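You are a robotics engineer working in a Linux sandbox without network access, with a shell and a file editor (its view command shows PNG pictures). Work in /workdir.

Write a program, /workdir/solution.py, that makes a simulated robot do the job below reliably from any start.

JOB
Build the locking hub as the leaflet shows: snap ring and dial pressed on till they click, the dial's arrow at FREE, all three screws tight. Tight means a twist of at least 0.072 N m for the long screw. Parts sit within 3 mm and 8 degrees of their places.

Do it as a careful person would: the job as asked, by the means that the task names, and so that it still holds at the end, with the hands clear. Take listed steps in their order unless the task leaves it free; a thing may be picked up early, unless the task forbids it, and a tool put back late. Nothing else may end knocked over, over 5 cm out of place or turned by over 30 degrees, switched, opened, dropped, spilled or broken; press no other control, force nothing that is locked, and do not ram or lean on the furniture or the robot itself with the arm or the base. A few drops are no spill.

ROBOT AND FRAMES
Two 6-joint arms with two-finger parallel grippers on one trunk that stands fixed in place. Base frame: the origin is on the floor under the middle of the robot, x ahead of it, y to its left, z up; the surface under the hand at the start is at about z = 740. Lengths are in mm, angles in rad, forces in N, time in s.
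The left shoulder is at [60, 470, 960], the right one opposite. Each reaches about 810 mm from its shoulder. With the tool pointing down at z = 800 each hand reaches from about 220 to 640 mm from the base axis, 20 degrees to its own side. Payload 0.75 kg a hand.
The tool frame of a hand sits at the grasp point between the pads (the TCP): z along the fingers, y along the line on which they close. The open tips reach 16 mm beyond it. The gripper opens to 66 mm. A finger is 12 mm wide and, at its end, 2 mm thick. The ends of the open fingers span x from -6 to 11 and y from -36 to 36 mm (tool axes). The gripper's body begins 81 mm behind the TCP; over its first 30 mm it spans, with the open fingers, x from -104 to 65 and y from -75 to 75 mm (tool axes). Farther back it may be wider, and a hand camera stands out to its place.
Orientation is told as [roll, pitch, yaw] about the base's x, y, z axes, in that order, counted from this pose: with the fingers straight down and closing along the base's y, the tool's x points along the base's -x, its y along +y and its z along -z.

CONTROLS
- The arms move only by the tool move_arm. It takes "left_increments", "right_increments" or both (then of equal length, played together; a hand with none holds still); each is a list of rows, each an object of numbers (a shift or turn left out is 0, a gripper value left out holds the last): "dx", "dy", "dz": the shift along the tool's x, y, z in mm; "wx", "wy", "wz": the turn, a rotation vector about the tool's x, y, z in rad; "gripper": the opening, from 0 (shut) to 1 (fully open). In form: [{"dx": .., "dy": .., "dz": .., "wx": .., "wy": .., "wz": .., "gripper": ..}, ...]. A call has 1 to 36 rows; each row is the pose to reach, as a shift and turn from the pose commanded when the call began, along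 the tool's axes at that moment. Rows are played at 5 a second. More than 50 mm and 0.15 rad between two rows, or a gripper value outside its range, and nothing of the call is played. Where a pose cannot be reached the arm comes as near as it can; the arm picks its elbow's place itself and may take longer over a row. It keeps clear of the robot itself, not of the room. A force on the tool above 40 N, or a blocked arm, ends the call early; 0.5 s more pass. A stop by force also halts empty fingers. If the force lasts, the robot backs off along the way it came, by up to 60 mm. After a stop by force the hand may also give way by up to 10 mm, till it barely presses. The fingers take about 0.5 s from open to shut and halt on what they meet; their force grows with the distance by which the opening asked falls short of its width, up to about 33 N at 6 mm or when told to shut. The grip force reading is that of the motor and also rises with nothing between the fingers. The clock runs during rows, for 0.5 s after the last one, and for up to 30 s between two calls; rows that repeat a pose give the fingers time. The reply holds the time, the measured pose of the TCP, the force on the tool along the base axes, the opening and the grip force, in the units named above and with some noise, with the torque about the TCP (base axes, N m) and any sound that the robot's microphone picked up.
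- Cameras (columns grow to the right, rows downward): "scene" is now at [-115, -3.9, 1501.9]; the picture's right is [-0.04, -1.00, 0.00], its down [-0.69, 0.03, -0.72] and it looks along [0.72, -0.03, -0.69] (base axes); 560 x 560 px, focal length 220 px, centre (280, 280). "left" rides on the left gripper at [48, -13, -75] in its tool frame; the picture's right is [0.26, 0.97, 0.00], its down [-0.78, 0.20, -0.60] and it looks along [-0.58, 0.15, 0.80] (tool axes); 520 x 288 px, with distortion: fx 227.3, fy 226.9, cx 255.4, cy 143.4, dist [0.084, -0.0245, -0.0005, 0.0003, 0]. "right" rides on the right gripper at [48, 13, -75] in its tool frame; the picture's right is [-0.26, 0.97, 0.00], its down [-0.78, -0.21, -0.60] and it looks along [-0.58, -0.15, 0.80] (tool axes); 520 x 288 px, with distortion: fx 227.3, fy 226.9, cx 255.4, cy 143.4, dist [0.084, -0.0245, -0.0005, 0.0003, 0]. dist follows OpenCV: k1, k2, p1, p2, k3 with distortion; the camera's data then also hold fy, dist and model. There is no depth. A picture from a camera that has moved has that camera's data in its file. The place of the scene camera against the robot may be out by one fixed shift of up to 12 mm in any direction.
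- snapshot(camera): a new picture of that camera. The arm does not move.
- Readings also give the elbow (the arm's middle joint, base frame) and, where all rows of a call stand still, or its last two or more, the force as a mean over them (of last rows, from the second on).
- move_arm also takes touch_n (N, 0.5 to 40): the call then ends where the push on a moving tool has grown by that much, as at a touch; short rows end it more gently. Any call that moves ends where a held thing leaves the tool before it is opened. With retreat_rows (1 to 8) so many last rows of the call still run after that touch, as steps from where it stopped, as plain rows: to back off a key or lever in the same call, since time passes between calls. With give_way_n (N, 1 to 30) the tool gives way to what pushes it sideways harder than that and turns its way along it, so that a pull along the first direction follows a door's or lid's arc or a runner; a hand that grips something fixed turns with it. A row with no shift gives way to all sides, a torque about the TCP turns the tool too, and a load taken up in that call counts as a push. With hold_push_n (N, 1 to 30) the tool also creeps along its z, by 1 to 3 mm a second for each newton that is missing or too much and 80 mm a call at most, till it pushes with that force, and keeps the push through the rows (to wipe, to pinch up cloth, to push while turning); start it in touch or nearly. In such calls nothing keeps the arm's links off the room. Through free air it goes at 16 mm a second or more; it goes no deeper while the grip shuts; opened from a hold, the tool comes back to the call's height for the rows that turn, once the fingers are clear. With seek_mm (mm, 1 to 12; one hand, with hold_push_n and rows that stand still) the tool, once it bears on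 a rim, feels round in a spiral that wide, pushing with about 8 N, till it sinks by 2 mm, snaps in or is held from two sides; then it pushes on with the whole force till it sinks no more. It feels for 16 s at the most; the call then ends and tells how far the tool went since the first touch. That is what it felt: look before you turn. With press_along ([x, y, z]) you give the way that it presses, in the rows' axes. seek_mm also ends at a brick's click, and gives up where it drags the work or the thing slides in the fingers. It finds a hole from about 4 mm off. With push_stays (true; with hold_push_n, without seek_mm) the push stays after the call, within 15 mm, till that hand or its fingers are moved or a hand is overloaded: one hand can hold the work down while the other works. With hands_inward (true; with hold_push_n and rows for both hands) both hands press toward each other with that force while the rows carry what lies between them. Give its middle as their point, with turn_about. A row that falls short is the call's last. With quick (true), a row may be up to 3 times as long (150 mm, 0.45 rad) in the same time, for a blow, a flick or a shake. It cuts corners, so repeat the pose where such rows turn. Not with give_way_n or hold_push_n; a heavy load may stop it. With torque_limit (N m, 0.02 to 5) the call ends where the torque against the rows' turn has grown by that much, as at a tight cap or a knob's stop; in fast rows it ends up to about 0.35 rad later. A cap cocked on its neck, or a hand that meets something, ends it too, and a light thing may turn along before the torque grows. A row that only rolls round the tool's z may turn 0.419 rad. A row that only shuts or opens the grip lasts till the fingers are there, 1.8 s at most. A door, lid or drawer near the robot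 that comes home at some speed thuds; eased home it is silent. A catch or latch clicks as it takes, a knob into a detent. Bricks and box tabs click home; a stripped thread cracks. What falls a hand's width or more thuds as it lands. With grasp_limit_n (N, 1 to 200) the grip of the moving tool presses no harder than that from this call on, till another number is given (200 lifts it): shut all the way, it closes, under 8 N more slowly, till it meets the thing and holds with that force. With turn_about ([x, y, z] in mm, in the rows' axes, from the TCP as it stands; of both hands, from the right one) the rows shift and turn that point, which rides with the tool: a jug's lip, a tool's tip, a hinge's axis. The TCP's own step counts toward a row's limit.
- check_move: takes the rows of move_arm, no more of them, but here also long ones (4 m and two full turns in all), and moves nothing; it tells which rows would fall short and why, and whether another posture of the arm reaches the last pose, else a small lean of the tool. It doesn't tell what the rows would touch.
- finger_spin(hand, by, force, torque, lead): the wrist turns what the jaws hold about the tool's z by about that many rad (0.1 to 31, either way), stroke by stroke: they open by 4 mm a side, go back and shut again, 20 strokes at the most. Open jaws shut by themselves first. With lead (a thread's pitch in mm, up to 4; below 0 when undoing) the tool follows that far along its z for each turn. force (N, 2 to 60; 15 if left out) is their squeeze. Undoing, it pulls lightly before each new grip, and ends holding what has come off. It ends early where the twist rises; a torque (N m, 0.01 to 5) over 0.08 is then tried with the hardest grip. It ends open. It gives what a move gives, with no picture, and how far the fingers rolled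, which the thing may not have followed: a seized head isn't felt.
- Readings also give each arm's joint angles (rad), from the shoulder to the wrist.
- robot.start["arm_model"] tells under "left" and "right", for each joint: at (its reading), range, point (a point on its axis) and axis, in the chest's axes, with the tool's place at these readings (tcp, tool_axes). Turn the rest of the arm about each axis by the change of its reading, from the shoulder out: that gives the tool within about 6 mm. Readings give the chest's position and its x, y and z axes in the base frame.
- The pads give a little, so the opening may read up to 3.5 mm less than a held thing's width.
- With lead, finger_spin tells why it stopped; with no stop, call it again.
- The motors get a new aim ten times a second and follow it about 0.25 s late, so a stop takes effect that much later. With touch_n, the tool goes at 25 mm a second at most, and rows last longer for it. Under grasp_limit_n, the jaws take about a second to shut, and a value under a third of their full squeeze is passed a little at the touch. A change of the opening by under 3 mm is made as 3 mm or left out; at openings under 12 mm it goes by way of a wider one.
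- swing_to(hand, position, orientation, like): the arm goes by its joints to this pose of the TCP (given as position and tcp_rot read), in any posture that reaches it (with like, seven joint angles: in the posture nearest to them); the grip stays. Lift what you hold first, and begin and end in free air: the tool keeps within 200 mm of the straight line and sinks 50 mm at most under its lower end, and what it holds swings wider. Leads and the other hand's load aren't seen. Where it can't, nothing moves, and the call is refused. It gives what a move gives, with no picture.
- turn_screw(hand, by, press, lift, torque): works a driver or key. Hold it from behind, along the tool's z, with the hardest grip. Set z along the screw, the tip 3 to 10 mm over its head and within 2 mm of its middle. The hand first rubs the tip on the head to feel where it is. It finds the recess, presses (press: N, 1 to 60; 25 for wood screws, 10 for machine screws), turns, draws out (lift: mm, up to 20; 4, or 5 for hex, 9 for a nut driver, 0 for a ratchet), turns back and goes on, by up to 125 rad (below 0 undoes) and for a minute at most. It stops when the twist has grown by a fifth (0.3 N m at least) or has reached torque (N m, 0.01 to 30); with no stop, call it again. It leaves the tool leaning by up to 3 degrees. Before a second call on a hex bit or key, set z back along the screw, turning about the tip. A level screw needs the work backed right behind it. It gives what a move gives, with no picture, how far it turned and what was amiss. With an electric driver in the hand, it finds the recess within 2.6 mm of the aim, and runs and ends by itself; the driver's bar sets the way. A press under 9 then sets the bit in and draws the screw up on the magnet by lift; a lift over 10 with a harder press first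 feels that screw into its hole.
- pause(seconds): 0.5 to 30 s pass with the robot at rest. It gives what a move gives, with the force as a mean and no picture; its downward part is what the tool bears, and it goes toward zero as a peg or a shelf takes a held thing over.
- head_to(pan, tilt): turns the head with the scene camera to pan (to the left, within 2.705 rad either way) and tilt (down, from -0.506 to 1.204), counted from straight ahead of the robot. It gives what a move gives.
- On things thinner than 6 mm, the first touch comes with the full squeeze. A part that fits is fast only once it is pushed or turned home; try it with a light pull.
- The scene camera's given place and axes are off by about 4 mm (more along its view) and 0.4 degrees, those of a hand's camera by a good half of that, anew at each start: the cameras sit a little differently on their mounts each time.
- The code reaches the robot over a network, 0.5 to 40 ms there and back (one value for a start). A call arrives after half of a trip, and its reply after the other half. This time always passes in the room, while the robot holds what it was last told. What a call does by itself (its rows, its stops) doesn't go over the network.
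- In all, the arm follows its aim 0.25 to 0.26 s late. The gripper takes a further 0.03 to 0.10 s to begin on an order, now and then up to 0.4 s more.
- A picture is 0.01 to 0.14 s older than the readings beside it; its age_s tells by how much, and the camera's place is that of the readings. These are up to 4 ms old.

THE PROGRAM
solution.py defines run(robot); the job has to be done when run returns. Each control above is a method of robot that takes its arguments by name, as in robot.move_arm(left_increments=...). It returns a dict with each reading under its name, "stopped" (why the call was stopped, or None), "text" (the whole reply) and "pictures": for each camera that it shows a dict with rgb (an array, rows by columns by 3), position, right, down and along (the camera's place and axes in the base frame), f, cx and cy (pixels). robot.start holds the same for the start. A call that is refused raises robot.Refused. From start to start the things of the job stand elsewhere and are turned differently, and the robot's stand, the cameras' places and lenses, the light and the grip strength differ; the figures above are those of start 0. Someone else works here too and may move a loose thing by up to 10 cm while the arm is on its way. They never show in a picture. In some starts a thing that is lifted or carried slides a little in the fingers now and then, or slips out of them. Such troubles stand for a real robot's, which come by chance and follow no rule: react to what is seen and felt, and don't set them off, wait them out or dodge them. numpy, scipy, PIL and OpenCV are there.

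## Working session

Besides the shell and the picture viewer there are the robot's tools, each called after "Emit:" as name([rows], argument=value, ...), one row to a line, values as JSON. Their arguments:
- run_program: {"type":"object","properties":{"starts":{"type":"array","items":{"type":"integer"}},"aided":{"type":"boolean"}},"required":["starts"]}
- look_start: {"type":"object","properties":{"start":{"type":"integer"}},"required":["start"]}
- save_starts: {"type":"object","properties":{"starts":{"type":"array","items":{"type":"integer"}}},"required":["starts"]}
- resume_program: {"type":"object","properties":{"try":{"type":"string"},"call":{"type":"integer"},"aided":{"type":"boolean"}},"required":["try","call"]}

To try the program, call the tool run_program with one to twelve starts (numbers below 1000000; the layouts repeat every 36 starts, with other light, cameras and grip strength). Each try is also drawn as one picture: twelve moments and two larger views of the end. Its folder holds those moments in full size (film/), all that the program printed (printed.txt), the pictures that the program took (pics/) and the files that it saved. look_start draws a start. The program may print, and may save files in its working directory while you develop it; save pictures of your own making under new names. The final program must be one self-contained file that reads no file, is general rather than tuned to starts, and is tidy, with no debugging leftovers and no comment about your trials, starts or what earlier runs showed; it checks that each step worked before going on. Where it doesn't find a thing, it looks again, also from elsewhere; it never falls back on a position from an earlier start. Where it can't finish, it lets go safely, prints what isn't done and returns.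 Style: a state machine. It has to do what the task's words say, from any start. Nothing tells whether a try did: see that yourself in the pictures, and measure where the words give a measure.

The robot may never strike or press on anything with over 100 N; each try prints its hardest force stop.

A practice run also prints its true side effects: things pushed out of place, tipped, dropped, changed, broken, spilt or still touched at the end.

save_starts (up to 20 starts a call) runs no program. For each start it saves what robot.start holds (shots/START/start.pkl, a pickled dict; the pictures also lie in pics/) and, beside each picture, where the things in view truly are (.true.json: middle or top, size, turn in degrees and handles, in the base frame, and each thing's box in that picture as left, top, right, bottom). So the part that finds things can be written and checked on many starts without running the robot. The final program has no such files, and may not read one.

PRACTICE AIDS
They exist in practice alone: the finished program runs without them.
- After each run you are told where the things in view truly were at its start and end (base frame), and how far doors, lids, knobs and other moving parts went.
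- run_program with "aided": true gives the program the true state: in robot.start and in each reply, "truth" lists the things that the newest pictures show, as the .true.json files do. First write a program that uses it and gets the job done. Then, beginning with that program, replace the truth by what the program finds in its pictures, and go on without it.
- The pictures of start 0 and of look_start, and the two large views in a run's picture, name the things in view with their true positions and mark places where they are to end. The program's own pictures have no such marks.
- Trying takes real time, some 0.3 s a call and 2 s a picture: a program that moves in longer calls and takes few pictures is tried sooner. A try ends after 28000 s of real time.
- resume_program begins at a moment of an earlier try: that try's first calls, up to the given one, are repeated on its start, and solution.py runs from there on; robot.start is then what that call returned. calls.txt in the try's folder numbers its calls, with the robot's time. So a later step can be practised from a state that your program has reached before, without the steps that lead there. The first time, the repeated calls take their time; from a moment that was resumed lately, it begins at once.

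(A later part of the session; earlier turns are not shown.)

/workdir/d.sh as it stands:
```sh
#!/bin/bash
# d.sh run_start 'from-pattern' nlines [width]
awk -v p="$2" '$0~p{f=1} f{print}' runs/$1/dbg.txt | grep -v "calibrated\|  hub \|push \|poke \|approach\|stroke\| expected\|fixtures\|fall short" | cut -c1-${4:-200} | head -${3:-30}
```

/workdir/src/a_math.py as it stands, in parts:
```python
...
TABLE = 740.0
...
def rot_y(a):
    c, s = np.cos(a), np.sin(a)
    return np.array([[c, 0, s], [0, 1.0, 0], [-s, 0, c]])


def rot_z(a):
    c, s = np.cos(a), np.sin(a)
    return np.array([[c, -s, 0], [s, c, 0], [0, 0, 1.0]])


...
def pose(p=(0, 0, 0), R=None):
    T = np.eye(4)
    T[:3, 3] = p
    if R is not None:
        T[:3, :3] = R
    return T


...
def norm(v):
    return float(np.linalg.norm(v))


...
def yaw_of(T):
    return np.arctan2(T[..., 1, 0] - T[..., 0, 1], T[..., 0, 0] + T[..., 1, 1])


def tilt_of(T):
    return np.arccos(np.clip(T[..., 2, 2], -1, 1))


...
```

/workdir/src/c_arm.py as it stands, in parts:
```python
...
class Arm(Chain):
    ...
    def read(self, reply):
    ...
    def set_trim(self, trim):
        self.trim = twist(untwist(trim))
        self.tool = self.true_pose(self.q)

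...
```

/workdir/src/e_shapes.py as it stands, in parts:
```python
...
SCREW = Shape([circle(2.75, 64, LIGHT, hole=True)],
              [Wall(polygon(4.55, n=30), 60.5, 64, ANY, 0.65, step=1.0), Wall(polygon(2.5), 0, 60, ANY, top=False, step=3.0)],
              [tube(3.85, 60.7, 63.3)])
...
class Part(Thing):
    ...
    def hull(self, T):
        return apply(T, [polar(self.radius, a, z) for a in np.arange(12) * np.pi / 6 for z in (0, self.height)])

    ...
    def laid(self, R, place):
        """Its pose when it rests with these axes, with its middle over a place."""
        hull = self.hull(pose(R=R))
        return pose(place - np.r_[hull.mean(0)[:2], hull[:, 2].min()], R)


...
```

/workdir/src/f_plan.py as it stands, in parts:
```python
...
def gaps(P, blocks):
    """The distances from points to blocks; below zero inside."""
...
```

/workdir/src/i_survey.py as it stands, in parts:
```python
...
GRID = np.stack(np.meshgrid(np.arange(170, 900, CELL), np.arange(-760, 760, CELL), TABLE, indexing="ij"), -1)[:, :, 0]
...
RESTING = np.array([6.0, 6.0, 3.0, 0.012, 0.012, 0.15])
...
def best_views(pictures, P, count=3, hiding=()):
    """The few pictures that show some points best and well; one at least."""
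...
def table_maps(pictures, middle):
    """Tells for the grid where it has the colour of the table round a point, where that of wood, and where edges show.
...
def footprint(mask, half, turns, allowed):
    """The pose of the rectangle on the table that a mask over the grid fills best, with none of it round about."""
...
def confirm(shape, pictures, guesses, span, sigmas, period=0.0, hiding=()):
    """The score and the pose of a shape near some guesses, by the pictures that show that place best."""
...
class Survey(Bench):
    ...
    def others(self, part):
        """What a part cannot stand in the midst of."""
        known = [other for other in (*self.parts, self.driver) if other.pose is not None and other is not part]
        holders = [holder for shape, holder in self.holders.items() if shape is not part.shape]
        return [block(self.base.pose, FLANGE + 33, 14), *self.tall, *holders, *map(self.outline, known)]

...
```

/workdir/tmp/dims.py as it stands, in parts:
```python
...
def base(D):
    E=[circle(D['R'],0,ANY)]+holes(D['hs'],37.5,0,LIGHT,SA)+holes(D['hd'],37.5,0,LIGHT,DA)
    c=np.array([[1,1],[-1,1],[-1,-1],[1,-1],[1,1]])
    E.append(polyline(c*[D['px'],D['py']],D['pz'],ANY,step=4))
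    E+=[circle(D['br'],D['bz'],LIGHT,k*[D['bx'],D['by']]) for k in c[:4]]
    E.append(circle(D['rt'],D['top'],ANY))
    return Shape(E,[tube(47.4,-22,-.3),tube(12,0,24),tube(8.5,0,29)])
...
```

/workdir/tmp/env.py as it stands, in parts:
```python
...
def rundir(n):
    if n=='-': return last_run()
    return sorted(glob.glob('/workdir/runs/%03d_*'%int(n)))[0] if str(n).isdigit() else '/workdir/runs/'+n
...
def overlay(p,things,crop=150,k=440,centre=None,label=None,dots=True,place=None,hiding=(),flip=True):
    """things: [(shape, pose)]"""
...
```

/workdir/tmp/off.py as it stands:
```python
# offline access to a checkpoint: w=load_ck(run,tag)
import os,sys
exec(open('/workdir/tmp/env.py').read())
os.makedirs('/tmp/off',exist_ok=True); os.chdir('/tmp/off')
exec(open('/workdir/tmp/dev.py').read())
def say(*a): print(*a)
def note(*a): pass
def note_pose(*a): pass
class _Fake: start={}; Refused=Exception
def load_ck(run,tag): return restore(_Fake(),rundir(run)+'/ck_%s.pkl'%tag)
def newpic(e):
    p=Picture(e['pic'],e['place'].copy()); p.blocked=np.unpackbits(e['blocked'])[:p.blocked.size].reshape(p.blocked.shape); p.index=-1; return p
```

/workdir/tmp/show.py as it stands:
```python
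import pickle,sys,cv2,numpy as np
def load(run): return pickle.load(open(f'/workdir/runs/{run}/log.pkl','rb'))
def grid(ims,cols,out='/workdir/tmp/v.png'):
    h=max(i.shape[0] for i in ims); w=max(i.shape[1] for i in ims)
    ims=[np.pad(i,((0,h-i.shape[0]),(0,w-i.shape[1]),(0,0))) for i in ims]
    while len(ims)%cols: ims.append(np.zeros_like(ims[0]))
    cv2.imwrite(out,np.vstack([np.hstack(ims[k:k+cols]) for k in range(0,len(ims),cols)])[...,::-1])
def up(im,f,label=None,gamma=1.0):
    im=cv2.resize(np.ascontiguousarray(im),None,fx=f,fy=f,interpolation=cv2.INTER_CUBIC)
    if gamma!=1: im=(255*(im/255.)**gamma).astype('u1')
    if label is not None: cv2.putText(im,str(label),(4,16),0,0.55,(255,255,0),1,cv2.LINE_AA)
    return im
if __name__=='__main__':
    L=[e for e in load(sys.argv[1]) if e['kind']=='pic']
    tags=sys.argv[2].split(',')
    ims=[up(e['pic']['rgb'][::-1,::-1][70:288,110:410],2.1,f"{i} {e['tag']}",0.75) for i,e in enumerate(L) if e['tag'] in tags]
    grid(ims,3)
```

```bash
cd /workdir && cat tmp/env.py; cat tmp/sv.py | head -40; for s in 181 183 185; do ./d.sh 063_start$s 'DROPPED' 40 170; echo; done
```

```text
import sys,glob,time; sys.path.insert(0,'/workdir/tmp')
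from show import *
for f in sorted(glob.glob('/workdir/src/*.py')): exec(compile(open(f).read(),f,'exec'))
np.set_printoptions(precision=2,suppress=True,linewidth=190)
DEG=np.array([1,1,1,57.3,57.3,57.3])
_c={}
Picture.rgb=property(lambda p:np.clip(np.exp((p.tones+(300 if p.tones.mean()<100 else 0))/60)-25,0,255))
def stream(path):
    if path in _c: return _c[path]
    out=[]
    with open(path,'rb') as f:
        while True:
            try: out.append(pickle.load(f))
            except EOFError: _c[path]=out; return out
def last_run(k=-1): return sorted(glob.glob('/workdir/runs/*'))[k]
def rundir(n):
    if n=='-': return last_run()
    return sorted(glob.glob('/workdir/runs/%03d_*'%int(n)))[0] if str(n).isdigit() else '/workdir/runs/'+n
def mk(e,block=True,other=None):
    p=Picture(e['pic'],e['place'])
    for x in [e]*block+[other]*(other is not None):
        for H in FINGER_HULLS:
            for V in on_fingers(H,x['width']): p.cover(apply(x['tool'],V))
    return p
def overlay(p,things,crop=150,k=440,centre=None,label=None,dots=True,place=None,hiding=(),flip=True):
    """things: [(shape, pose)]"""
    z=k/crop; keep=p.pose
    if place is not None: p.pose=place
    im=cv2.resize((255*(p.rgb/255)**.7).astype('u1'),None,fx=z,fy=z,interpolation=cv2.INTER_CUBIC)
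    ts=[Thing(*t) for t in things]
    if dots and ts:
        f=Fit(ts,[p],{},(),hiding=[Thing(*t) for t in hiding])
        for t in ts:
            E=f.visible(t,p,list(f.poses.keys()-{p}))
            if not len(E): continue
            T=f.between(p,t); m=Match(p,T,E,2); uv=p.pixels(apply(T,E[:,:3]))
            for (u,v),o in zip((uv+.5)*z-.5,p.clear(uv)):
                if o: cv2.circle(im,(int(round(u)),int(round(v))),1,(0,255,255),-1)
            uv=p.pixels(apply(T,m.points))
            for (u,v),d in zip((uv+.5)*z-.5,np.linalg.norm(uv-m.targets,axis=1)):
                if d<1: cv2.circle(im,(int(round(u)),int(round(v))),1,(255,0,255),-1)
    c=(p.project(apply(things[-1][1],[0,0,8]) if centre is None else centre)*z).astype(int); p.pose=keep
    x0=int(np.clip(c[0]-k//2,0,max(0,im.shape[1]-k))); y0=int(np.clip(c[1]-k//2,0,max(0,im.shape[0]-k)))
    im=im[y0:y0+k,x0:x0+k]
    im=(im[::-1,::-1] if flip else im).copy()
    if label is not None: cv2.putText(im,str(label),(4,16),0,0.55,(255,255,0),1,cv2.LINE_AA)
    return im
def tune(score,x,step=0.3,rounds=3,between=None):
    x=np.array(x,float)
    for r in range(rounds):
        if between: between(x)
        base=score(x)
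        for k in range(len(x)):
            for d in (step,-step):
                moved=False
                while True:
                    y=x.copy(); y[k]+=d; v=score(y)
                    if v>base+2e-4: x,base,moved=y,v,True
                    else: break
                if moved: break
        step*=0.6
    print('dims',x,'score %.3f'%base); return x
# survey data: w, pictures, truth = load_survey(run)
exec(open('/workdir/tmp/off.py').read())
SRUNS=['048_start1']+['049_start%d'%k for k in (0,2,5,6,8,10,11,13,14,17,18)]
def load_survey(run):
    w=load_ck(run,'s'); P=stream(rundir(run)+'/pics.pkl'); pics=[]; truth=[]
    for k,e in enumerate(P):
        for t in e['truth'] or []:
            if not any(u['name']==t['name'] and norm(np.array(u['centre'])-t['centre'])<5 for u in truth): truth.append(t)
        if k<2: continue
        arm=w.arms[e['side']=='right']; p=newpic(e); p.pose=arm.true_pose(e['q'])@arm.mount; p.index=k; p.side=e['side']; pics.append(p)
    _c.clear()
    return w,pics,truth
AT=pickle.load(open('/workdir/tmp/alltruth.pkl','rb'))
def fresh(r):
    """a new Job with fixtures found; pictures; full truth; offset of the world"""
    old,pics,truth=load_survey(r)
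    w=Job.__new__(Job); w.arms=old.arms; w.base=old.base; w.sightings=old.sightings
    w.parts, w.driver, w.fitted = list_parts(), make_driver(), []
    w.floors, w.holders, w.tall = [], {}, [HEAD_ROOM]; w.setbacks, w.chance = 0, np.random.default_rng(0); w.stores={}; w.ghosts=[]
    w.part=w.move=w.attempt=None; w.post=np.zeros(3)
    bare,wood,edgy=table_maps(pics,w.base.pose[:3,3]); ok=w.find_fixtures(pics,bare,wood)
    truth=AT[int(r.split('start')[1])][1]
    OFF=np.r_[w.found[0][:2,3]-tpose([t for t in truth if t['name']=='gear board'][0])[:2,3],0]
    return w,pics,edgy,truth,OFF
DROPPED at [275. -55. 740.]
 sought long screw 0.56 3 (array([280., -48., 745.]), 90) TRUE 538 214 z752..816 yaw -5 tilt 0
PLAN long screw right worth -0.01 at [280. -48. 745.] tilt 1.57 lean 1.62 heading 30 turn 0 [ 264.53 -134.76] False SHOVE t 362
  first pic 92 score 0.50 [ 1.9 -1.3  2.5  0.1  0.1 -0. ] TRUE 277 -14 z736..750 yaw 82 tilt 88
  second pic 93 score [0.56 0.65] [ 1.4  0.1 -0.   1.7  0.1  0. ] [280.96 -45.64 741.33]
PLAN long screw left worth 2.52 at [ 267. -122.  745.] tilt 1.57 lean 0.77 heading -90 turn 270 None False  t 411
  first pic 94 score 0.17 [ -1.3 -18.5  18.7  -2.3   0.2  -0. ] TRUE 277 -14 z736..750 yaw 82 tilt 88
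TROUBLE Trouble the long screw is not where it was in close_in setbacks 2 t 422
 sought clutch ring 0.79 0 (array([ 392., -171.,  738.]), 0) TRUE 387 -172 z740..754 yaw 159 tilt 0
 sought long screw 0.45 2 None 
PLAN long screw left worth 2.62 at [537. 177. 752.] tilt 0.00 lean 0.28 heading -54 turn 0 None False  t 531
  first pic 131 score 0.27 [-19.    8.7   0.3   0.   -0.1  -0. ] TRUE 538 214 z752..816 yaw -5 tilt 0
TROUBLE Trouble the long screw is not where it was in close_in setbacks 3 t 571
PLAN long screw right worth 0.70 at [ 564. -137.  740.] tilt 0.00 lean 0.94 heading 9 turn 50 None False  t 578
  first pic 132 score 0.38 [13.3 -1.   1.2  0.5 -0.2 -0. ] TRUE 538 214 z752..816 yaw -5 tilt 0
TROUBLE Trouble the long screw is not where it was in close_in setbacks 4 t 586
 sought long screw 0.32 0 None 
 sought long screw 0.45 3 None 
PLAN long screw left worth 2.58 at [254. 479. 740.] tilt 0.00 lean 0.10 heading -130 turn 150 None False  t 837
  first pic 205 score 0.47 [ 9.5 14.1 -0.7 -0.   0.1  0. ] TRUE 542 254 z752..816 yaw -5 tilt 0
PLAN long screw left worth 2.42 at [264. 493. 740.] tilt 0.00 lean 0.00 heading 0 turn 310 None False  t 878
  first pic 206 score 0.41 [-4.3 -1.6  0.5 -0.2  0.7 -0. ] TRUE 542 254 z752..816 yaw -5 tilt 0
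TROUBLE Trouble the long screw is not where it was in close_in setbacks 8 t 885
PLAN long screw left worth 2.49 at [489. 203. 748.] tilt 0.01 lean 0.00 heading 20 turn 180 None False  t 891
  first pic 207 score 0.30 [  9.8 -11.2   0.9  -0.2  -0.2  -0. ] TRUE 538 214 z752..816 yaw -5 tilt 0
TROUBLE Trouble the long screw is not where it was in close_in setbacks 9 t 896
PLAN long screw left worth 2.60 at [ 362. -149.  740.] tilt 0.00 lean 0.66 heading -70 turn 120 None False  t 902
  first pic 208 score 0.31 [ 1.6 -1.9 -0.1  0.  -0.1  0. ] TRUE 538 214 z752..816 yaw -5 tilt 0
TROUBLE Trouble the long screw is not where it was in close_in setbacks 10 t 908
 sought long screw 0.72 0 (array([279., -47., 745.]), 90) TRUE 538 214 z752..816 yaw -5 tilt 0
PLAN long screw right worth -0.01 at [279. -47. 745.] tilt 1.57 lean 1.62 heading 30 turn 0 [ 264.19 -134.05] False SHOVE t 1020
  first pic 245 score 0.46 [-0.1 -2.1  0.8 -0.5 -0.1 -0. ] TRUE 277 -14 z736..750 yaw 82 tilt 88
  second pic 246 score [0.48 0.52] [ 0.6 -0.6 -0.1 -0.8  0.1  0. ] [282.18 -46.68 744.02]
PLAN long screw left worth 2.66 at [ 268. -125.  745.] tilt 1.57 lean 1.02 heading -88 turn 0 None False  t 1069
  first pic 247 score 0.09 [  0.  -11.1  16.8  -0.8  -0.   -0. ] TRUE 277 -14 z736..750 yaw 82 tilt 88
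TROUBLE Trouble the long screw is not where it was in close_in setbacks 12 t 1079
 sought long screw 0.42 2 None 
PLAN long screw left worth 2.46 at [282. 458. 740.] tilt 0.01 lean 0.00 heading -140 turn 260 None False  t 1194
  first pic 284 score 0.45 [ -3.8 -15.2  -0.2   0.1  -0.8   0. ] TRUE 542 254 z752..816 yaw -5 tilt 0
PLAN long screw left worth 2.58 at [278. 443. 740.] tilt 0.02 lean 0.10 heading -110 turn 30 None False  t 1235

DROPPED at [335.  65. 740.]
 sought long screw 0.49 3 None 
PLAN long screw left worth 2.10 at [640. 191. 752.] tilt 0.00 lean 0.66 heading 6 turn 300 None False  t 358
  first pic 92 score 0.28 [ 11.8 -16.8   0.4  -0.    0.    0. ] TRUE 641 152 z752..816 yaw 6 tilt 0
TROUBLE Trouble the long screw is not where it was in close_in setbacks 1 t 398
PLAN long screw right worth 2.39 at [385.  57. 739.] tilt 0.00 lean 0.54 heading 50 turn 350 None False  t 404
  first pic 93 score 0.35 [-14.8  15.5   0.7  -0.1  -0.1  -0. ] TRUE 363 47 z736..750 yaw -31 tilt 88
TROUBLE Trouble the long screw is not where it was in close_in setbacks 2 t 413
 sought long screw 0.41 3 None 
PLAN long screw left worth 2.40 at [307.  -5. 740.] tilt 0.00 lean 0.66 heading 10 turn 300 None False  t 523
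  first pic 130 score 0.52 [-4.8 -1.5 -0.6 -0.  -0.  -0. ] TRUE 363 47 z736..750 yaw -31 tilt 88
  second pic 131 score [0.53 0.36] [-0.5 -0.5  0.4 -0.1 -0.   0.3] [301.36  -6.79 739.79]
  miss [-0.52  0.97 -1.4 ]
  width 0.0 force 24.3
TROUBLE Trouble the fingers missed the long screw in pick setbacks 3 t 573
PLAN long screw left worth 2.44 at [643. 191. 752.] tilt 0.00 lean 0.72 heading -54 turn 30 None False  t 579
  first pic 132 score 0.46 [ -0.7 -19.    0.6   0.    0.1   0. ] TRUE 641 152 z752..816 yaw 6 tilt 0
PLAN long screw left worth 2.12 at [645. 172. 752.] tilt 0.00 lean 0.60 heading -64 turn 30 None False  t 586
  first pic 133 score 0.50 [ -1.5 -15.9  -0.5   0.   -0.1   0. ] TRUE 641 152 z752..816 yaw 6 tilt 0
PLAN long screw left worth 1.57 at [645. 156. 752.] tilt 0.00 lean 0.60 heading -64 turn 30 None False  t 590
  first pic 134 score 0.60 [ 1.6 -4.  -1.1 -0.  -0.   0. ] TRUE 641 152 z752..816 yaw 6 tilt 0
  second pic 135 score [0.56 0.62] [-0.3  0.3  2.8  0.2 -0.2  0. ] [646.84 152.38 753.79]
  miss [ 0.06 -0.17  2.57]
  width 7.5 force 30.7
  hand pics [136] part [0.72] hub [] w 7.5 slid [ 0.9 -0.9 -0.8  0.  -0.6  0. ]
== h0 call 478 t 605 real 882
  hand pics [138, 139] part [0.79 0.77] hub [0.  0.8] w 7.2 slid [ 0.4 -1.9  0.1 -1.7 -0.2  0. ]
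    off [ 3.1 -3.7 72.6 -2.3 -0.6  0.3] cams [ 0.2 -0.   0.1 -0.   0.  -0. ] [ 0.7 -0.   0.3  0.  -0.  -0. ] TRUE 535 -15 z842..906 yaw 30 tilt 2
  hand pics [140, 141] part [0.8  0.88] hub [0.  0.8] w 7.2 slid [-0.2  0.2  0.2 -0.1 -0.   0. ]
    off [-0.1  0.9 50.8 -0.5 -0.7 -0.1] cams [ 0.5  0.2  1.  -0.  -0.   0. ] [-0.7 -0.1 -0.7 -0.   0.  -0. ] TRUE 530 -14 z819..883 yaw 29 tilt 1
END t 621 real 911 fitted 0 tight 0 troubles 3
TRUE 530 -14 z819..883 yaw 29 tilt 1

DROPPED at [335. -55. 740.]
 sought long screw 0.49 2 None 
PLAN long screw left worth 2.19 at [629. 173. 752.] tilt 0.00 lean 0.66 heading 14 turn 280 None False  t 359
  first pic 92 score 0.29 [12.  13.7 -0.3 -0.1 -0.   0. ] TRUE 634 206 z752..816 yaw -7 tilt 0
TROUBLE Trouble the long screw is not where it was in close_in setbacks 1 t 398
TROUBLE Trouble no hand can take the long screw in plan setbacks 2 t 405
 sought long screw 0.42 4 None 
PLAN long screw right worth 2.60 at [314.  59. 740.] tilt 0.00 lean 0.60 heading 30 turn 0 None False  t 518
  first pic 129 score 0.42 [-11.   -2.1  -0.    0.1   0.    0. ] TRUE 624 127 z752..816 yaw -7 tilt 0
TROUBLE Trouble the long screw is not where it was in close_in setbacks 3 t 553
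PLAN long screw left worth -0.13 at [259. 272. 745.] tilt 1.57 lean 1.63 heading -77 turn 0 [243.8 358.7] False SHOVE t 559
  first pic 130 score 0.31 [ 1.3 -2.6 -2.8 -0.8  0.1  0. ] TRUE 624 127 z752..816 yaw -7 tilt 0
TROUBLE Trouble the long screw is not where it was in close_in setbacks 4 t 572
PLAN long screw left worth 2.53 at [630. 172. 752.] tilt 0.00 lean 0.66 heading 3 turn 310 None False  t 578
  first pic 131 score 0.35 [ 7.9 11.8  0.1 -0.1 -0.   0. ] TRUE 634 206 z752..816 yaw -7 tilt 0
TROUBLE Trouble the long screw is not where it was in close_in setbacks 5 t 582
PLAN long screw left worth 0.02 at [598. 184. 745.] tilt 1.57 lean 1.58 heading -8 turn 0 [515.1  213.71] False SHOVE t 588
  first pic 132 score 0.37 [0.3 0.8 1.1 0.  0.1 0. ] TRUE 634 206 z752..816 yaw -7 tilt 0
TROUBLE Trouble the long screw is not where it was in close_in setbacks 6 t 598
 sought long screw 0.36 1 None 
 sought dowel pin 0.87 0 (array([310., 247., 746.]), 90) TRUE 387 155 z752..778 yaw 117 tilt 0
PLAN long screw right worth 2.54 at [376. 162. 740.] tilt 0.00 lean 0.78 heading 60 turn 310 None False  t 706
  first pic 169 score 0.25 [-13.7 -17.    0.6  -0.1  -0.1   0. ] TRUE 384 -64 z736..750 yaw 11 tilt 88
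TROUBLE Trouble the long screw is not where it was in close_in setbacks 7 t 740
 sought long screw 0.32 0 None 
 sought long screw 0.22 0 None 
 sought long screw 0.46 2 None 
PLAN long screw left worth -0.03 at [611. 250. 745.] tilt 1.57 lean 1.97 heading -56 turn 0 [527.84 280.37] False SHOVE t 1127
  first pic 278 score 0.47 [ 0.  -3.3 -0.5  0.9 -0.   0. ] TRUE 634 206 z752..816 yaw -7 tilt 0
  second pic 279 score [0.4  0.41] [ 0.7 -0.4  1.8 -2.5  0.   0. ] [610.76 246.27 743.87]
TROUBLE Trouble the two views of the long screw do not agree in close_in setbacks 12 t 1171
PLAN long screw right worth 2.37 at [ 378. -605.  740.] tilt 0.00 lean 0.66 heading 110 turn 270 None False  t 1177
  first pic 280 score 0.05 [ 7.2 -4.6  0.1 -0.  -0.   0. ] TRUE 634 206 z752..816 yaw -7 tilt 0
TROUBLE Trouble the long screw is not where it was in close_in setbacks 13 t 1187
END t 1187 real 1624 fitted 0 tight 0 troubles 9
TRUE 634 206 z752..816 yaw -7 tilt 0
```

```bash
cd /workdir && export OMP_NUM_THREADS=1 OPENBLAS_NUM_THREADS=1 && cat > tmp/t16.py <<'EOF'
exec(open('/workdir/tmp/off.py').read())
CASES={'063_start181':((277,-14),82),'063_start183':((363,47),-31),'063_start185':((384,-64),11)}
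def load(r, lo=50, hi=92):
    w=load_ck(r,'c0'); P=[]
    with open(rundir(r)+'/pics.pkl','rb') as f:
        for k in range(hi):
            e=pickle.load(f); P.append(e if k>=lo else None)
    pics=[]
    for k in range(hi-36,hi):
        e=P[k]; arm=w.arms[e['side']=='right']; arm.set_trim(np.eye(4)); p=newpic(e); p.pose=e['place'].copy(); p.index=k; p.side=e['side']; pics.append(p)
    return w,pics
if __name__=='__main__':
  rows=[]
  for r,(c,yaw) in CASES.items():
    w,pics=load(r); print([ (p.index,round(p.pose[2,3])) for p in pics][:3])
    bare,wood,edgy=table_maps(pics,w.base.pose[:3,3])
    part=w.parts[10]
    gs=[part.laid(rot_z(a)@rot_y(np.pi/2),np.r_[c,TABLE]) for a in np.arange(24)*np.pi/12]
    res=sorted([confirm(SCREW,pics,[g],9,RESTING) for g in gs],key=lambda t:-t[0])
    for s,T in res[:4]: print(r,'%.2f'%s,np.round(part.hull(T).mean(0)),round(np.degrees(np.arctan2(T[1,2],T[0,2]))),'tilt %.1f'%np.degrees(tilt_of(T)))
    T=res[0][1]; vs=best_views(pics,part.hull(T),3)
    row=[overlay(p,[(SCREW,T)],crop=110,k=300,centre=part.hull(T).mean(0),label=p.index,dots=d) for p in vs[:2] for d in (False,True)]
    rows.append(np.hstack(row))
  cv2.imwrite('/workdir/tmp/v.png',np.vstack(rows)[...,::-1])
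EOF
time python3 tmp/t16.py
```

```text
[(56, 1042), (57, 1044), (58, 1042)]
063_start181 0.58 [275. -16. 745.] 86 tilt 90.1
063_start181 0.56 [279. -16. 744.] 92 tilt 90.0
063_start181 0.49 [280. -12. 746.] -96 tilt 89.9
063_start181 0.45 [278. -12. 744.] 94 tilt 90.0
[(56, 1039), (57, 1041), (58, 1039)]
063_start183 0.44 [366.  47. 745.] -39 tilt 90.0
063_start183 0.42 [366.  46. 745.] -30 tilt 90.0
063_start183 0.40 [368.  46. 744.] 137 tilt 90.2
063_start183 0.38 [371.  51. 744.] -59 tilt 90.0
[(56, 1035), (57, 1040), (58, 1038)]
063_start185 0.56 [384. -60. 745.] 3 tilt 90.1
063_start185 0.44 [392. -59. 743.] 178 tilt 90.0
063_start185 0.33 [392. -58. 744.] -171 tilt 90.0
063_start185 0.30 [384. -61. 745.] 10 tilt 90.0
real	0m10.770s
user	0m10.197s
sys	0m0.433s
```

View /workdir/tmp/v.png

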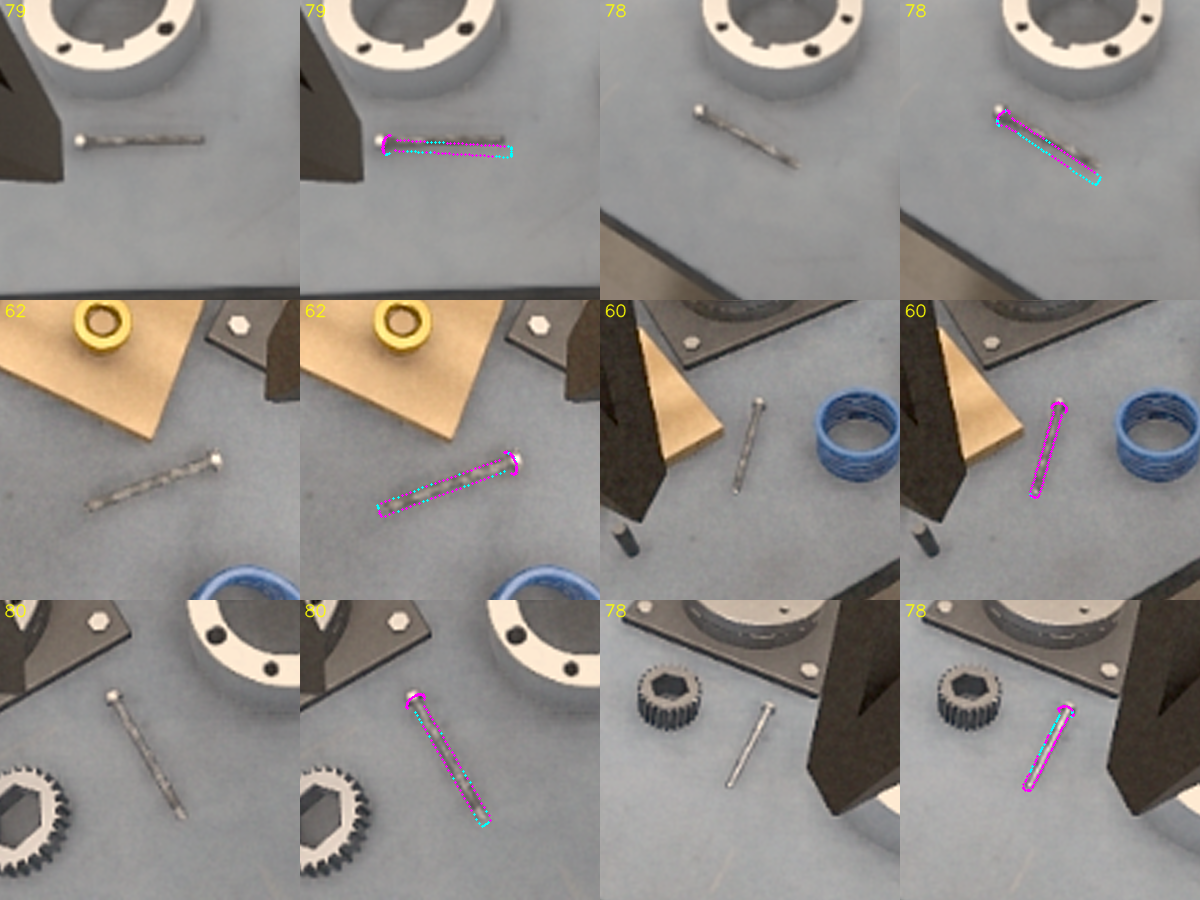

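```bash
cd /workdir; export OMP_NUM_THREADS=1 OPENBLAS_NUM_THREADS=1 && cat > tmp/t17.py <<'EOF'
__name__='x'
exec(open('/workdir/tmp/t16.py').read())
rows=[]
for r,(c,yaw) in CASES.items():
    w,pics=load(r)
    bare,wood,edgy=table_maps(pics,w.base.pose[:3,3])
    part=w.parts[10]; part.pose=None
    im=np.dstack([edgy,bare,wood]).astype('u1')*200
    allowed=w.area & (gaps(GRID, w.others(part)).min(-1) > 5)
    for k in range(3):
        T=footprint(edgy,(37,8),np.arange(0,np.pi,np.pi/24),allowed)
        print(r,c,yaw,T[:2,3],np.degrees(yaw_of(T)))
        allowed=allowed&(np.linalg.norm(GRID-T[:3,3],axis=-1)>40)
    rows.append(cv2.resize(im[:200],None,fx=2,fy=2,interpolation=0))
cv2.imwrite('/workdir/tmp/v.png',np.vstack(rows)[...,::-1])
EOF
time python3 tmp/t17.py; cat src/c_arm.py | sed -n 1,249p
```

```text
063_start181 (277, -14) 82 [278. -13.] 90.0
063_start181 (277, -14) 82 [437. 356.] 90.0
063_start181 (277, -14) 82 [437. 398.] 90.0
063_start183 (363, 47) -31 [524. 179.] 97.49999999999999
063_start183 (363, 47) -31 [530. 131.] 97.49999999999999
063_start183 (363, 47) -31 [368.  44.] 142.5
063_start185 (384, -64) 11 [386. -58.] 0.0
063_start185 (384, -64) 11 [470. 209.] 52.50000000000001
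063_start185 (384, -64) 11 [518. 275.] 52.50000000000001


# ---------------------------------------------------------------- arms

OPENING = 66.0
ROW_KEYS = ("dx", "dy", "dz", "wx", "wy", "wz")
FRICTION = np.array([0.0022, 0.014, 0.006, 0.002, 0.003, 0.003])
REVERSAL = np.array([0.0008, 0.004, 0.002, 0.0015, 0.0015, 0.0015])
STICKING = np.array([0.004, 0.018, 0.015, 0.012, 0.015])
OUT_OF_REACH = "out of reach"
PINCH = np.array([3.0, 0.0, 14.0])


class Trouble(Exception):
    """A step did not work out."""


class Arm(Chain):
    """Drives one arm to true poses.

    Each joint trails its motor's aim by a band of friction, so the aim leads in the way that the joint is
    to go. What is left of the miss after a free move goes into `command`, the pose believed commanded.
    """

    def __init__(self, robot, side):
        super().__init__(side)
        self.robot, self.side = robot, side
        self.mount, self.blank = nominal_mount(self.sign), None
        self.way = np.zeros(6)
        self.held, self.partner, self.heard = None, None, False
        self.rest = pose([300, -400 * self.sign, 980], tool_axes(0.2 * self.sign, 0))
        self.read(robot.start)
        self.goal = self.q.copy()
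        self.command = self.nominal(self.q)

    def read(self, reply):
        roll, pitch, yaw = reply[self.side + "_tcp_rot"]
        self.q = self.solve(pose(reply[self.side + "_position"], rot_z(yaw) @ rot_y(pitch) @ rot_x(roll) @ TOOL_DOWN))
        self.tool = self.true_pose(self.q)
        self.width = float(reply[self.side + "_gripper_width"])
        self.squeeze = float(reply[self.side + "_finger_force"])
        self.force = np.array(reply[self.side + "_wrist_force"], float)
        self.reply = reply
        self.heard |= any(line.startswith("heard") and ("snap" in line or "click" in line)
                          for line in reply["text"].splitlines())

    def rows(self, poses):
        """Poses as rows, whose turns run on past half a circle."""
        steps = [np.zeros(6)]
        for T in poses:
            step = untwist(inv(self.command) @ T)
            other_way = np.r_[step[:3], step[3:] - 2 * np.pi * unit(step[3:])]
            steps.append(min((step, other_way), key=lambda row: norm((row - steps[-1])[3:])))
        return [dict(zip(ROW_KEYS, map(float, step))) for step in steps[1:]]

    def can_follow(self, path):
        """Whether the robot finds a list of joint readings in reach, and clear of itself."""
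        rows = self.rows([self.nominal(q) for q in path[::-1 - len(path) // 36][::-1]])
        return "fall short" not in self.robot.check_move(**{self.side + "_increments": rows})["text"]

    def play(self, aims, opening=None, **options):
        """Plays poses as rows; tells why they were stopped, if they were."""
        poses = [self.command]
        for T in aims:
            step = untwist(inv(poses[-1]) @ T)
            n = int(np.ceil(max(norm(step[:3]) / 47.0, norm(step[3:]) / 0.14, 1e-6)))
            poses += [poses[-1] @ twist(step * k / n) for k in range(1, n)] + [T]
        for first in range(1, len(poses), 36):
            chunk = poses[first:first + 36]
            rows = self.rows(chunk)
            if opening is not None:
                rows[0]["gripper"] = float(np.clip(opening / OPENING, 0, 1))
            self.read(self.robot.move_arm(**{self.side + "_increments": rows}, **options))
            self.partner.read(self.reply)
            self.command = chunk[-1]
            stopped = self.reply["stopped"] or "as far as the arm can" in self.reply["text"] and OUT_OF_REACH
            if stopped:
                self.goal, self.command = self.q.copy(), self.nominal(self.q)
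                return stopped
        return None

    def follow(self, path, opening=None, free=True, **options):
        """Runs through a list of joint readings. `free` tells that the tool touches nothing at the end."""
        aims, last = [], self.q if free else self.goal
        for q in path:
            turning = np.where(np.sign(q - last) == self.way, True, abs(q - last) > REVERSAL)
            self.way, last = np.where(turning, np.sign(q - last), self.way), np.where(turning, q, last)
            aims.append(self.nominal(q + FRICTION * self.way))
        self.goal = path[-1]
        stopped = self.play(aims, opening, **options)
        if free and not stopped:
            here, wanted = self.nominal(self.q), self.nominal(self.goal)
            shift, turn = here[:3, 3] - wanted[:3, 3], rot_log(here[:3, :3] @ wanted[:3, :3].T)
            shift = np.clip(shift * (0.5 + 0.5 * abs(shift) / (abs(shift) + 3.0)), -8.0, 8.0)
            turn *= 0.4 + 0.5 * norm(turn) / (norm(turn) + 0.02)
            self.command = pose(self.command[:3, 3] + shift, rot_exp(turn) @ self.command[:3, :3])
        return stopped

    def line_path(self, start, end, speed):
        """Joint readings along a straight line, `speed` mm apart at most."""
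        shift, turn = end[:3, 3] - start[:3, 3], rot_log(start[:3, :3].T @ end[:3, :3])
        n = int(np.ceil(max(norm(shift), 300.0 * norm(turn)) / speed - 1e-6))
        return [self.joints(pose(start[:3, 3] + shift * k / n, start[:3, :3] @ rot_exp(turn * k / n)))
                for k in range(1, n + 1)]

    @staticmethod
    def joint_path(start, end, speed=42.0):
        """Joint readings from one posture to another, easing in and out."""
        n = int(np.ceil((abs(end - start) * [650, 650, 450, 300, 350, 300]).max() / speed)) + 2
        steps = np.cumsum(np.minimum(np.minimum(np.arange(1, n + 1), np.arange(n, 0, -1)), 3.0))
        return [start + (end - start) * s / steps[-1] for s in steps]

    def line(self, T, speed=20.0, opening=None, free=True, **options):
        path = self.line_path(self.tool if free else self.true_pose(self.goal), T, speed)
        return self.follow(path or [self.joints(T)], opening, free, **options)

    def miss(self, T, point):
        """By how much a point that rides on the tool is off the place where pose T would put it."""
        return apply(self.tool, point) - apply(T, point)

    def lead_in(self, T, point, drop, up):
        """A move of the joints that ends at a pose, coming down with a slight turn so that none of them sticks."""
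        centre, turns = apply(T, point), [rot_exp(0.03 * unit(np.array(v) - 1.0)) for v in np.ndindex(3, 3, 3)]
        starts = np.array([pose(centre + up * drop + R @ (T[:3, 3] - centre), R @ T[:3, :3]) for R in turns])
        moves = self.joints(T) - np.array([self.joints(S) for S in starts])
        slip = np.minimum(abs(moves[:, :5]) / STICKING, 1.3)
        overreach = np.maximum(self.stretch(starts) - FULL_STRETCH - 3.0, 0)
        return moves[(slip.min(1) + 0.2 * slip.mean(1) - overreach).argmax()]

    def approach(self, T, point, within, short=3.0, drop=14.0, up=UP):
        """Comes down toward a pose, again and again till a point of the tool stops close over its place.

        Gives the joint readings on this way as a function of the height over the pose.
        """
        q, move = self.joints(T), self.lead_in(T, point, drop, up)

        def way(height):
            return q - move * height / drop

        for k in range(6):
            if self.follow([way(1.1 * drop)] * 3 + [way(height) for height in np.linspace(drop, short, 6)[1:]]):
                raise Trouble("the hand met something on its way down")
            miss = self.miss(self.true_pose(self.goal), point)
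            if norm(miss[:2]) < within + 0.1 * k and abs(miss[2]) < 1.0 + 0.3 * k:
                break
        say('   approach', k, miss @ rot_z(self.azimuth(T[:3, 3])))
        return way

    def sink(self, T, point, until, most):
        """Goes down over a pose till a point of the tool is `until` over its place, or `most` N move it no farther."""
        height, push = self.miss(T, point)[2], 0.0
        while height > until and push <= most:
            if push:
                stopped = self.press(shifted(T, UP * (height - 1.0)), point, -UP * push, rows=2)
            else:
                stopped = self.line(shifted(T, UP * max(height - 6.0, until - 3.0)), 2.5, free=False)
            before, height = height, self.miss(T, point)[2]
            say('    push %.0f' % push, self.miss(T, point) @ rot_z(self.azimuth(T[:3, 3])), 'F', np.round(self.force @ rot_z(self.azimuth(T[:3, 3]))), 'w', self.width, extra(self.reply)[:80])
            if stopped:
                break
            push = max(push - 3.0, 0.0) if before - height > (0.7 if push else 2.5) else push + 3.0
        return height

    def relax(self):
        """Takes the load off the tool where it stands."""
        self.press(self.tool, PINCH, [0, 0, 0], rows=2)

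    def rise(self, by):
        if self.line(self.raised(self.tool, self.tool[2, 3] + by), 6.0):
            raise Trouble("the hand did not come up freely")

    def press(self, T, point, force, torque=(0, 0, 0), rows=1, **options):
        """Aims at a pose, and beyond it by as much as gives this load at a point of the tool and no other."""
        self.goal = self.joints(T)
        lead = FRICTION * self.way + self.strain(self.goal, point, np.array(force, float), np.array(torque, float))
        start, aim = self.solve(self.command), self.goal + lead
        return self.play([self.nominal(start + (aim - start) * k / rows) for k in range(1, rows + 1)], **options)

    def sweep(self, poses, point, force, **options):
        """Runs through poses while a point of the tool bears on something with this force."""
        aims = []
        for q in map(self.joints, poses):
            strain = self.strain(q, point, force, np.zeros(3))
            self.way, self.goal = np.sign(np.where(abs(q - self.goal) > REVERSAL, q - self.goal, strain)), q
            aims.append(self.nominal(q + strain + FRICTION * self.way * np.where(self.way * strain < 0, 0.6, 1.0)))
        return self.play(aims, **options)

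    def draw(self, T, point, shift, push):
        """Draws a point of the tool, which bears down on something, from pose T by a level shift, as gently as it goes."""
        start, way, gone, pull = apply(self.tool, point), unit(shift), 0.0, 0.5
        while gone < norm(shift) and pull < 1.5 * push:
            ahead = shifted(T, way * (gone + 1.0) + UP * (self.miss(T, point)[2] - 1.0))
            if self.sweep([ahead] * 2, point, way * pull - UP * push):
                break
            before, gone = gone, way @ (apply(self.tool, point) - start)
            pull += 0.4 * (gone - before < 0.5)
            say('    step pull %.1f gone %.1f of %.1f' % (pull, gone, norm(shift)), apply(self.tool, point) - start)

    def unwind(self):
        """If the wrist is straight, flipped or wound up, lifts the hand and swings the arm to its rest."""
        q = np.delete(self.reply[self.side + "_joint angles"], 2)
        if q[4] < 0.1 or abs(q[[3, 5]]).max() > 2.97:
            self.swing_to(np.clip(q - [0, 0.3, 0, 0, 0, 0], -2.97, 2.97))
            self.swing_to(self.joints(self.rest))

    def swing_to(self, q):
        T = self.nominal(q)
        angles = Rotation.from_matrix(T[:3, :3] @ TOOL_DOWN).as_euler("xyz")
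        self.read(self.robot.swing_to(hand=self.side, position=T[:3, 3].tolist(), orientation=angles.tolist(),
                                      like=np.insert(q, 2, 0).tolist()))
        self.goal, self.command = q, T

    def grip(self, opening, rows=3, **options):
        return self.play([self.command] * rows, opening, **options)

    def set_trim(self, trim):
        self.trim = twist(untwist(trim))
        self.tool = self.true_pose(self.q)

    def holds(self):
        """Whether the part that was taken is still between the fingers; a screw may have slid from its head to its shank."""
        if not self.held or self.squeeze < 4.0 or self.width < 2.5:
            return False
        return abs(self.width - self.held.width) < (5.0 if self.held.part.shape is SCREW else 2.0 + 0.1 * self.held.width)

    def sees(self, T, P):
        """Which points the camera would see past the open fingers from pose T."""
        return self.blank.clear(self.blank.pixels(apply(inv(T @ self.mount), P)))

    def hulls(self):
        """The corners of the fingers' pieces, and of those of the hand behind them."""
        fingers = [points for hull in FINGER_HULLS for points in on_fingers(hull, self.width)]
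        return [apply(self.tool, points) for points in fingers + HAND_HULLS]

    def learn_camera(self):
        """Measures how the camera sits on the hand, by the open fingers in its picture."""
        score, mount = fit_mount(self.robot.snapshot(camera=self.side)["pictures"][self.side], self.sign, self.width)
        say('mount', self.side, round(score, 2))
        if score > 0.5:
            self.mount = mount
        self.blank = self.look()
        return score > 0.5

    def look(self, *others):
        """A picture from the hand's camera, with its own fingers and these other hands masked."""
        picture = Picture(self.robot.snapshot(camera=self.side)["pictures"][self.side], self.tool @ self.mount, self.side)
        for hull in self.hulls()[:-len(HAND_HULLS)] + [hull for other in others for hull in other.hulls()]:
            picture.cover(hull)
        return picture
real	0m7.293s
user	0m6.767s
sys	0m0.483s
```

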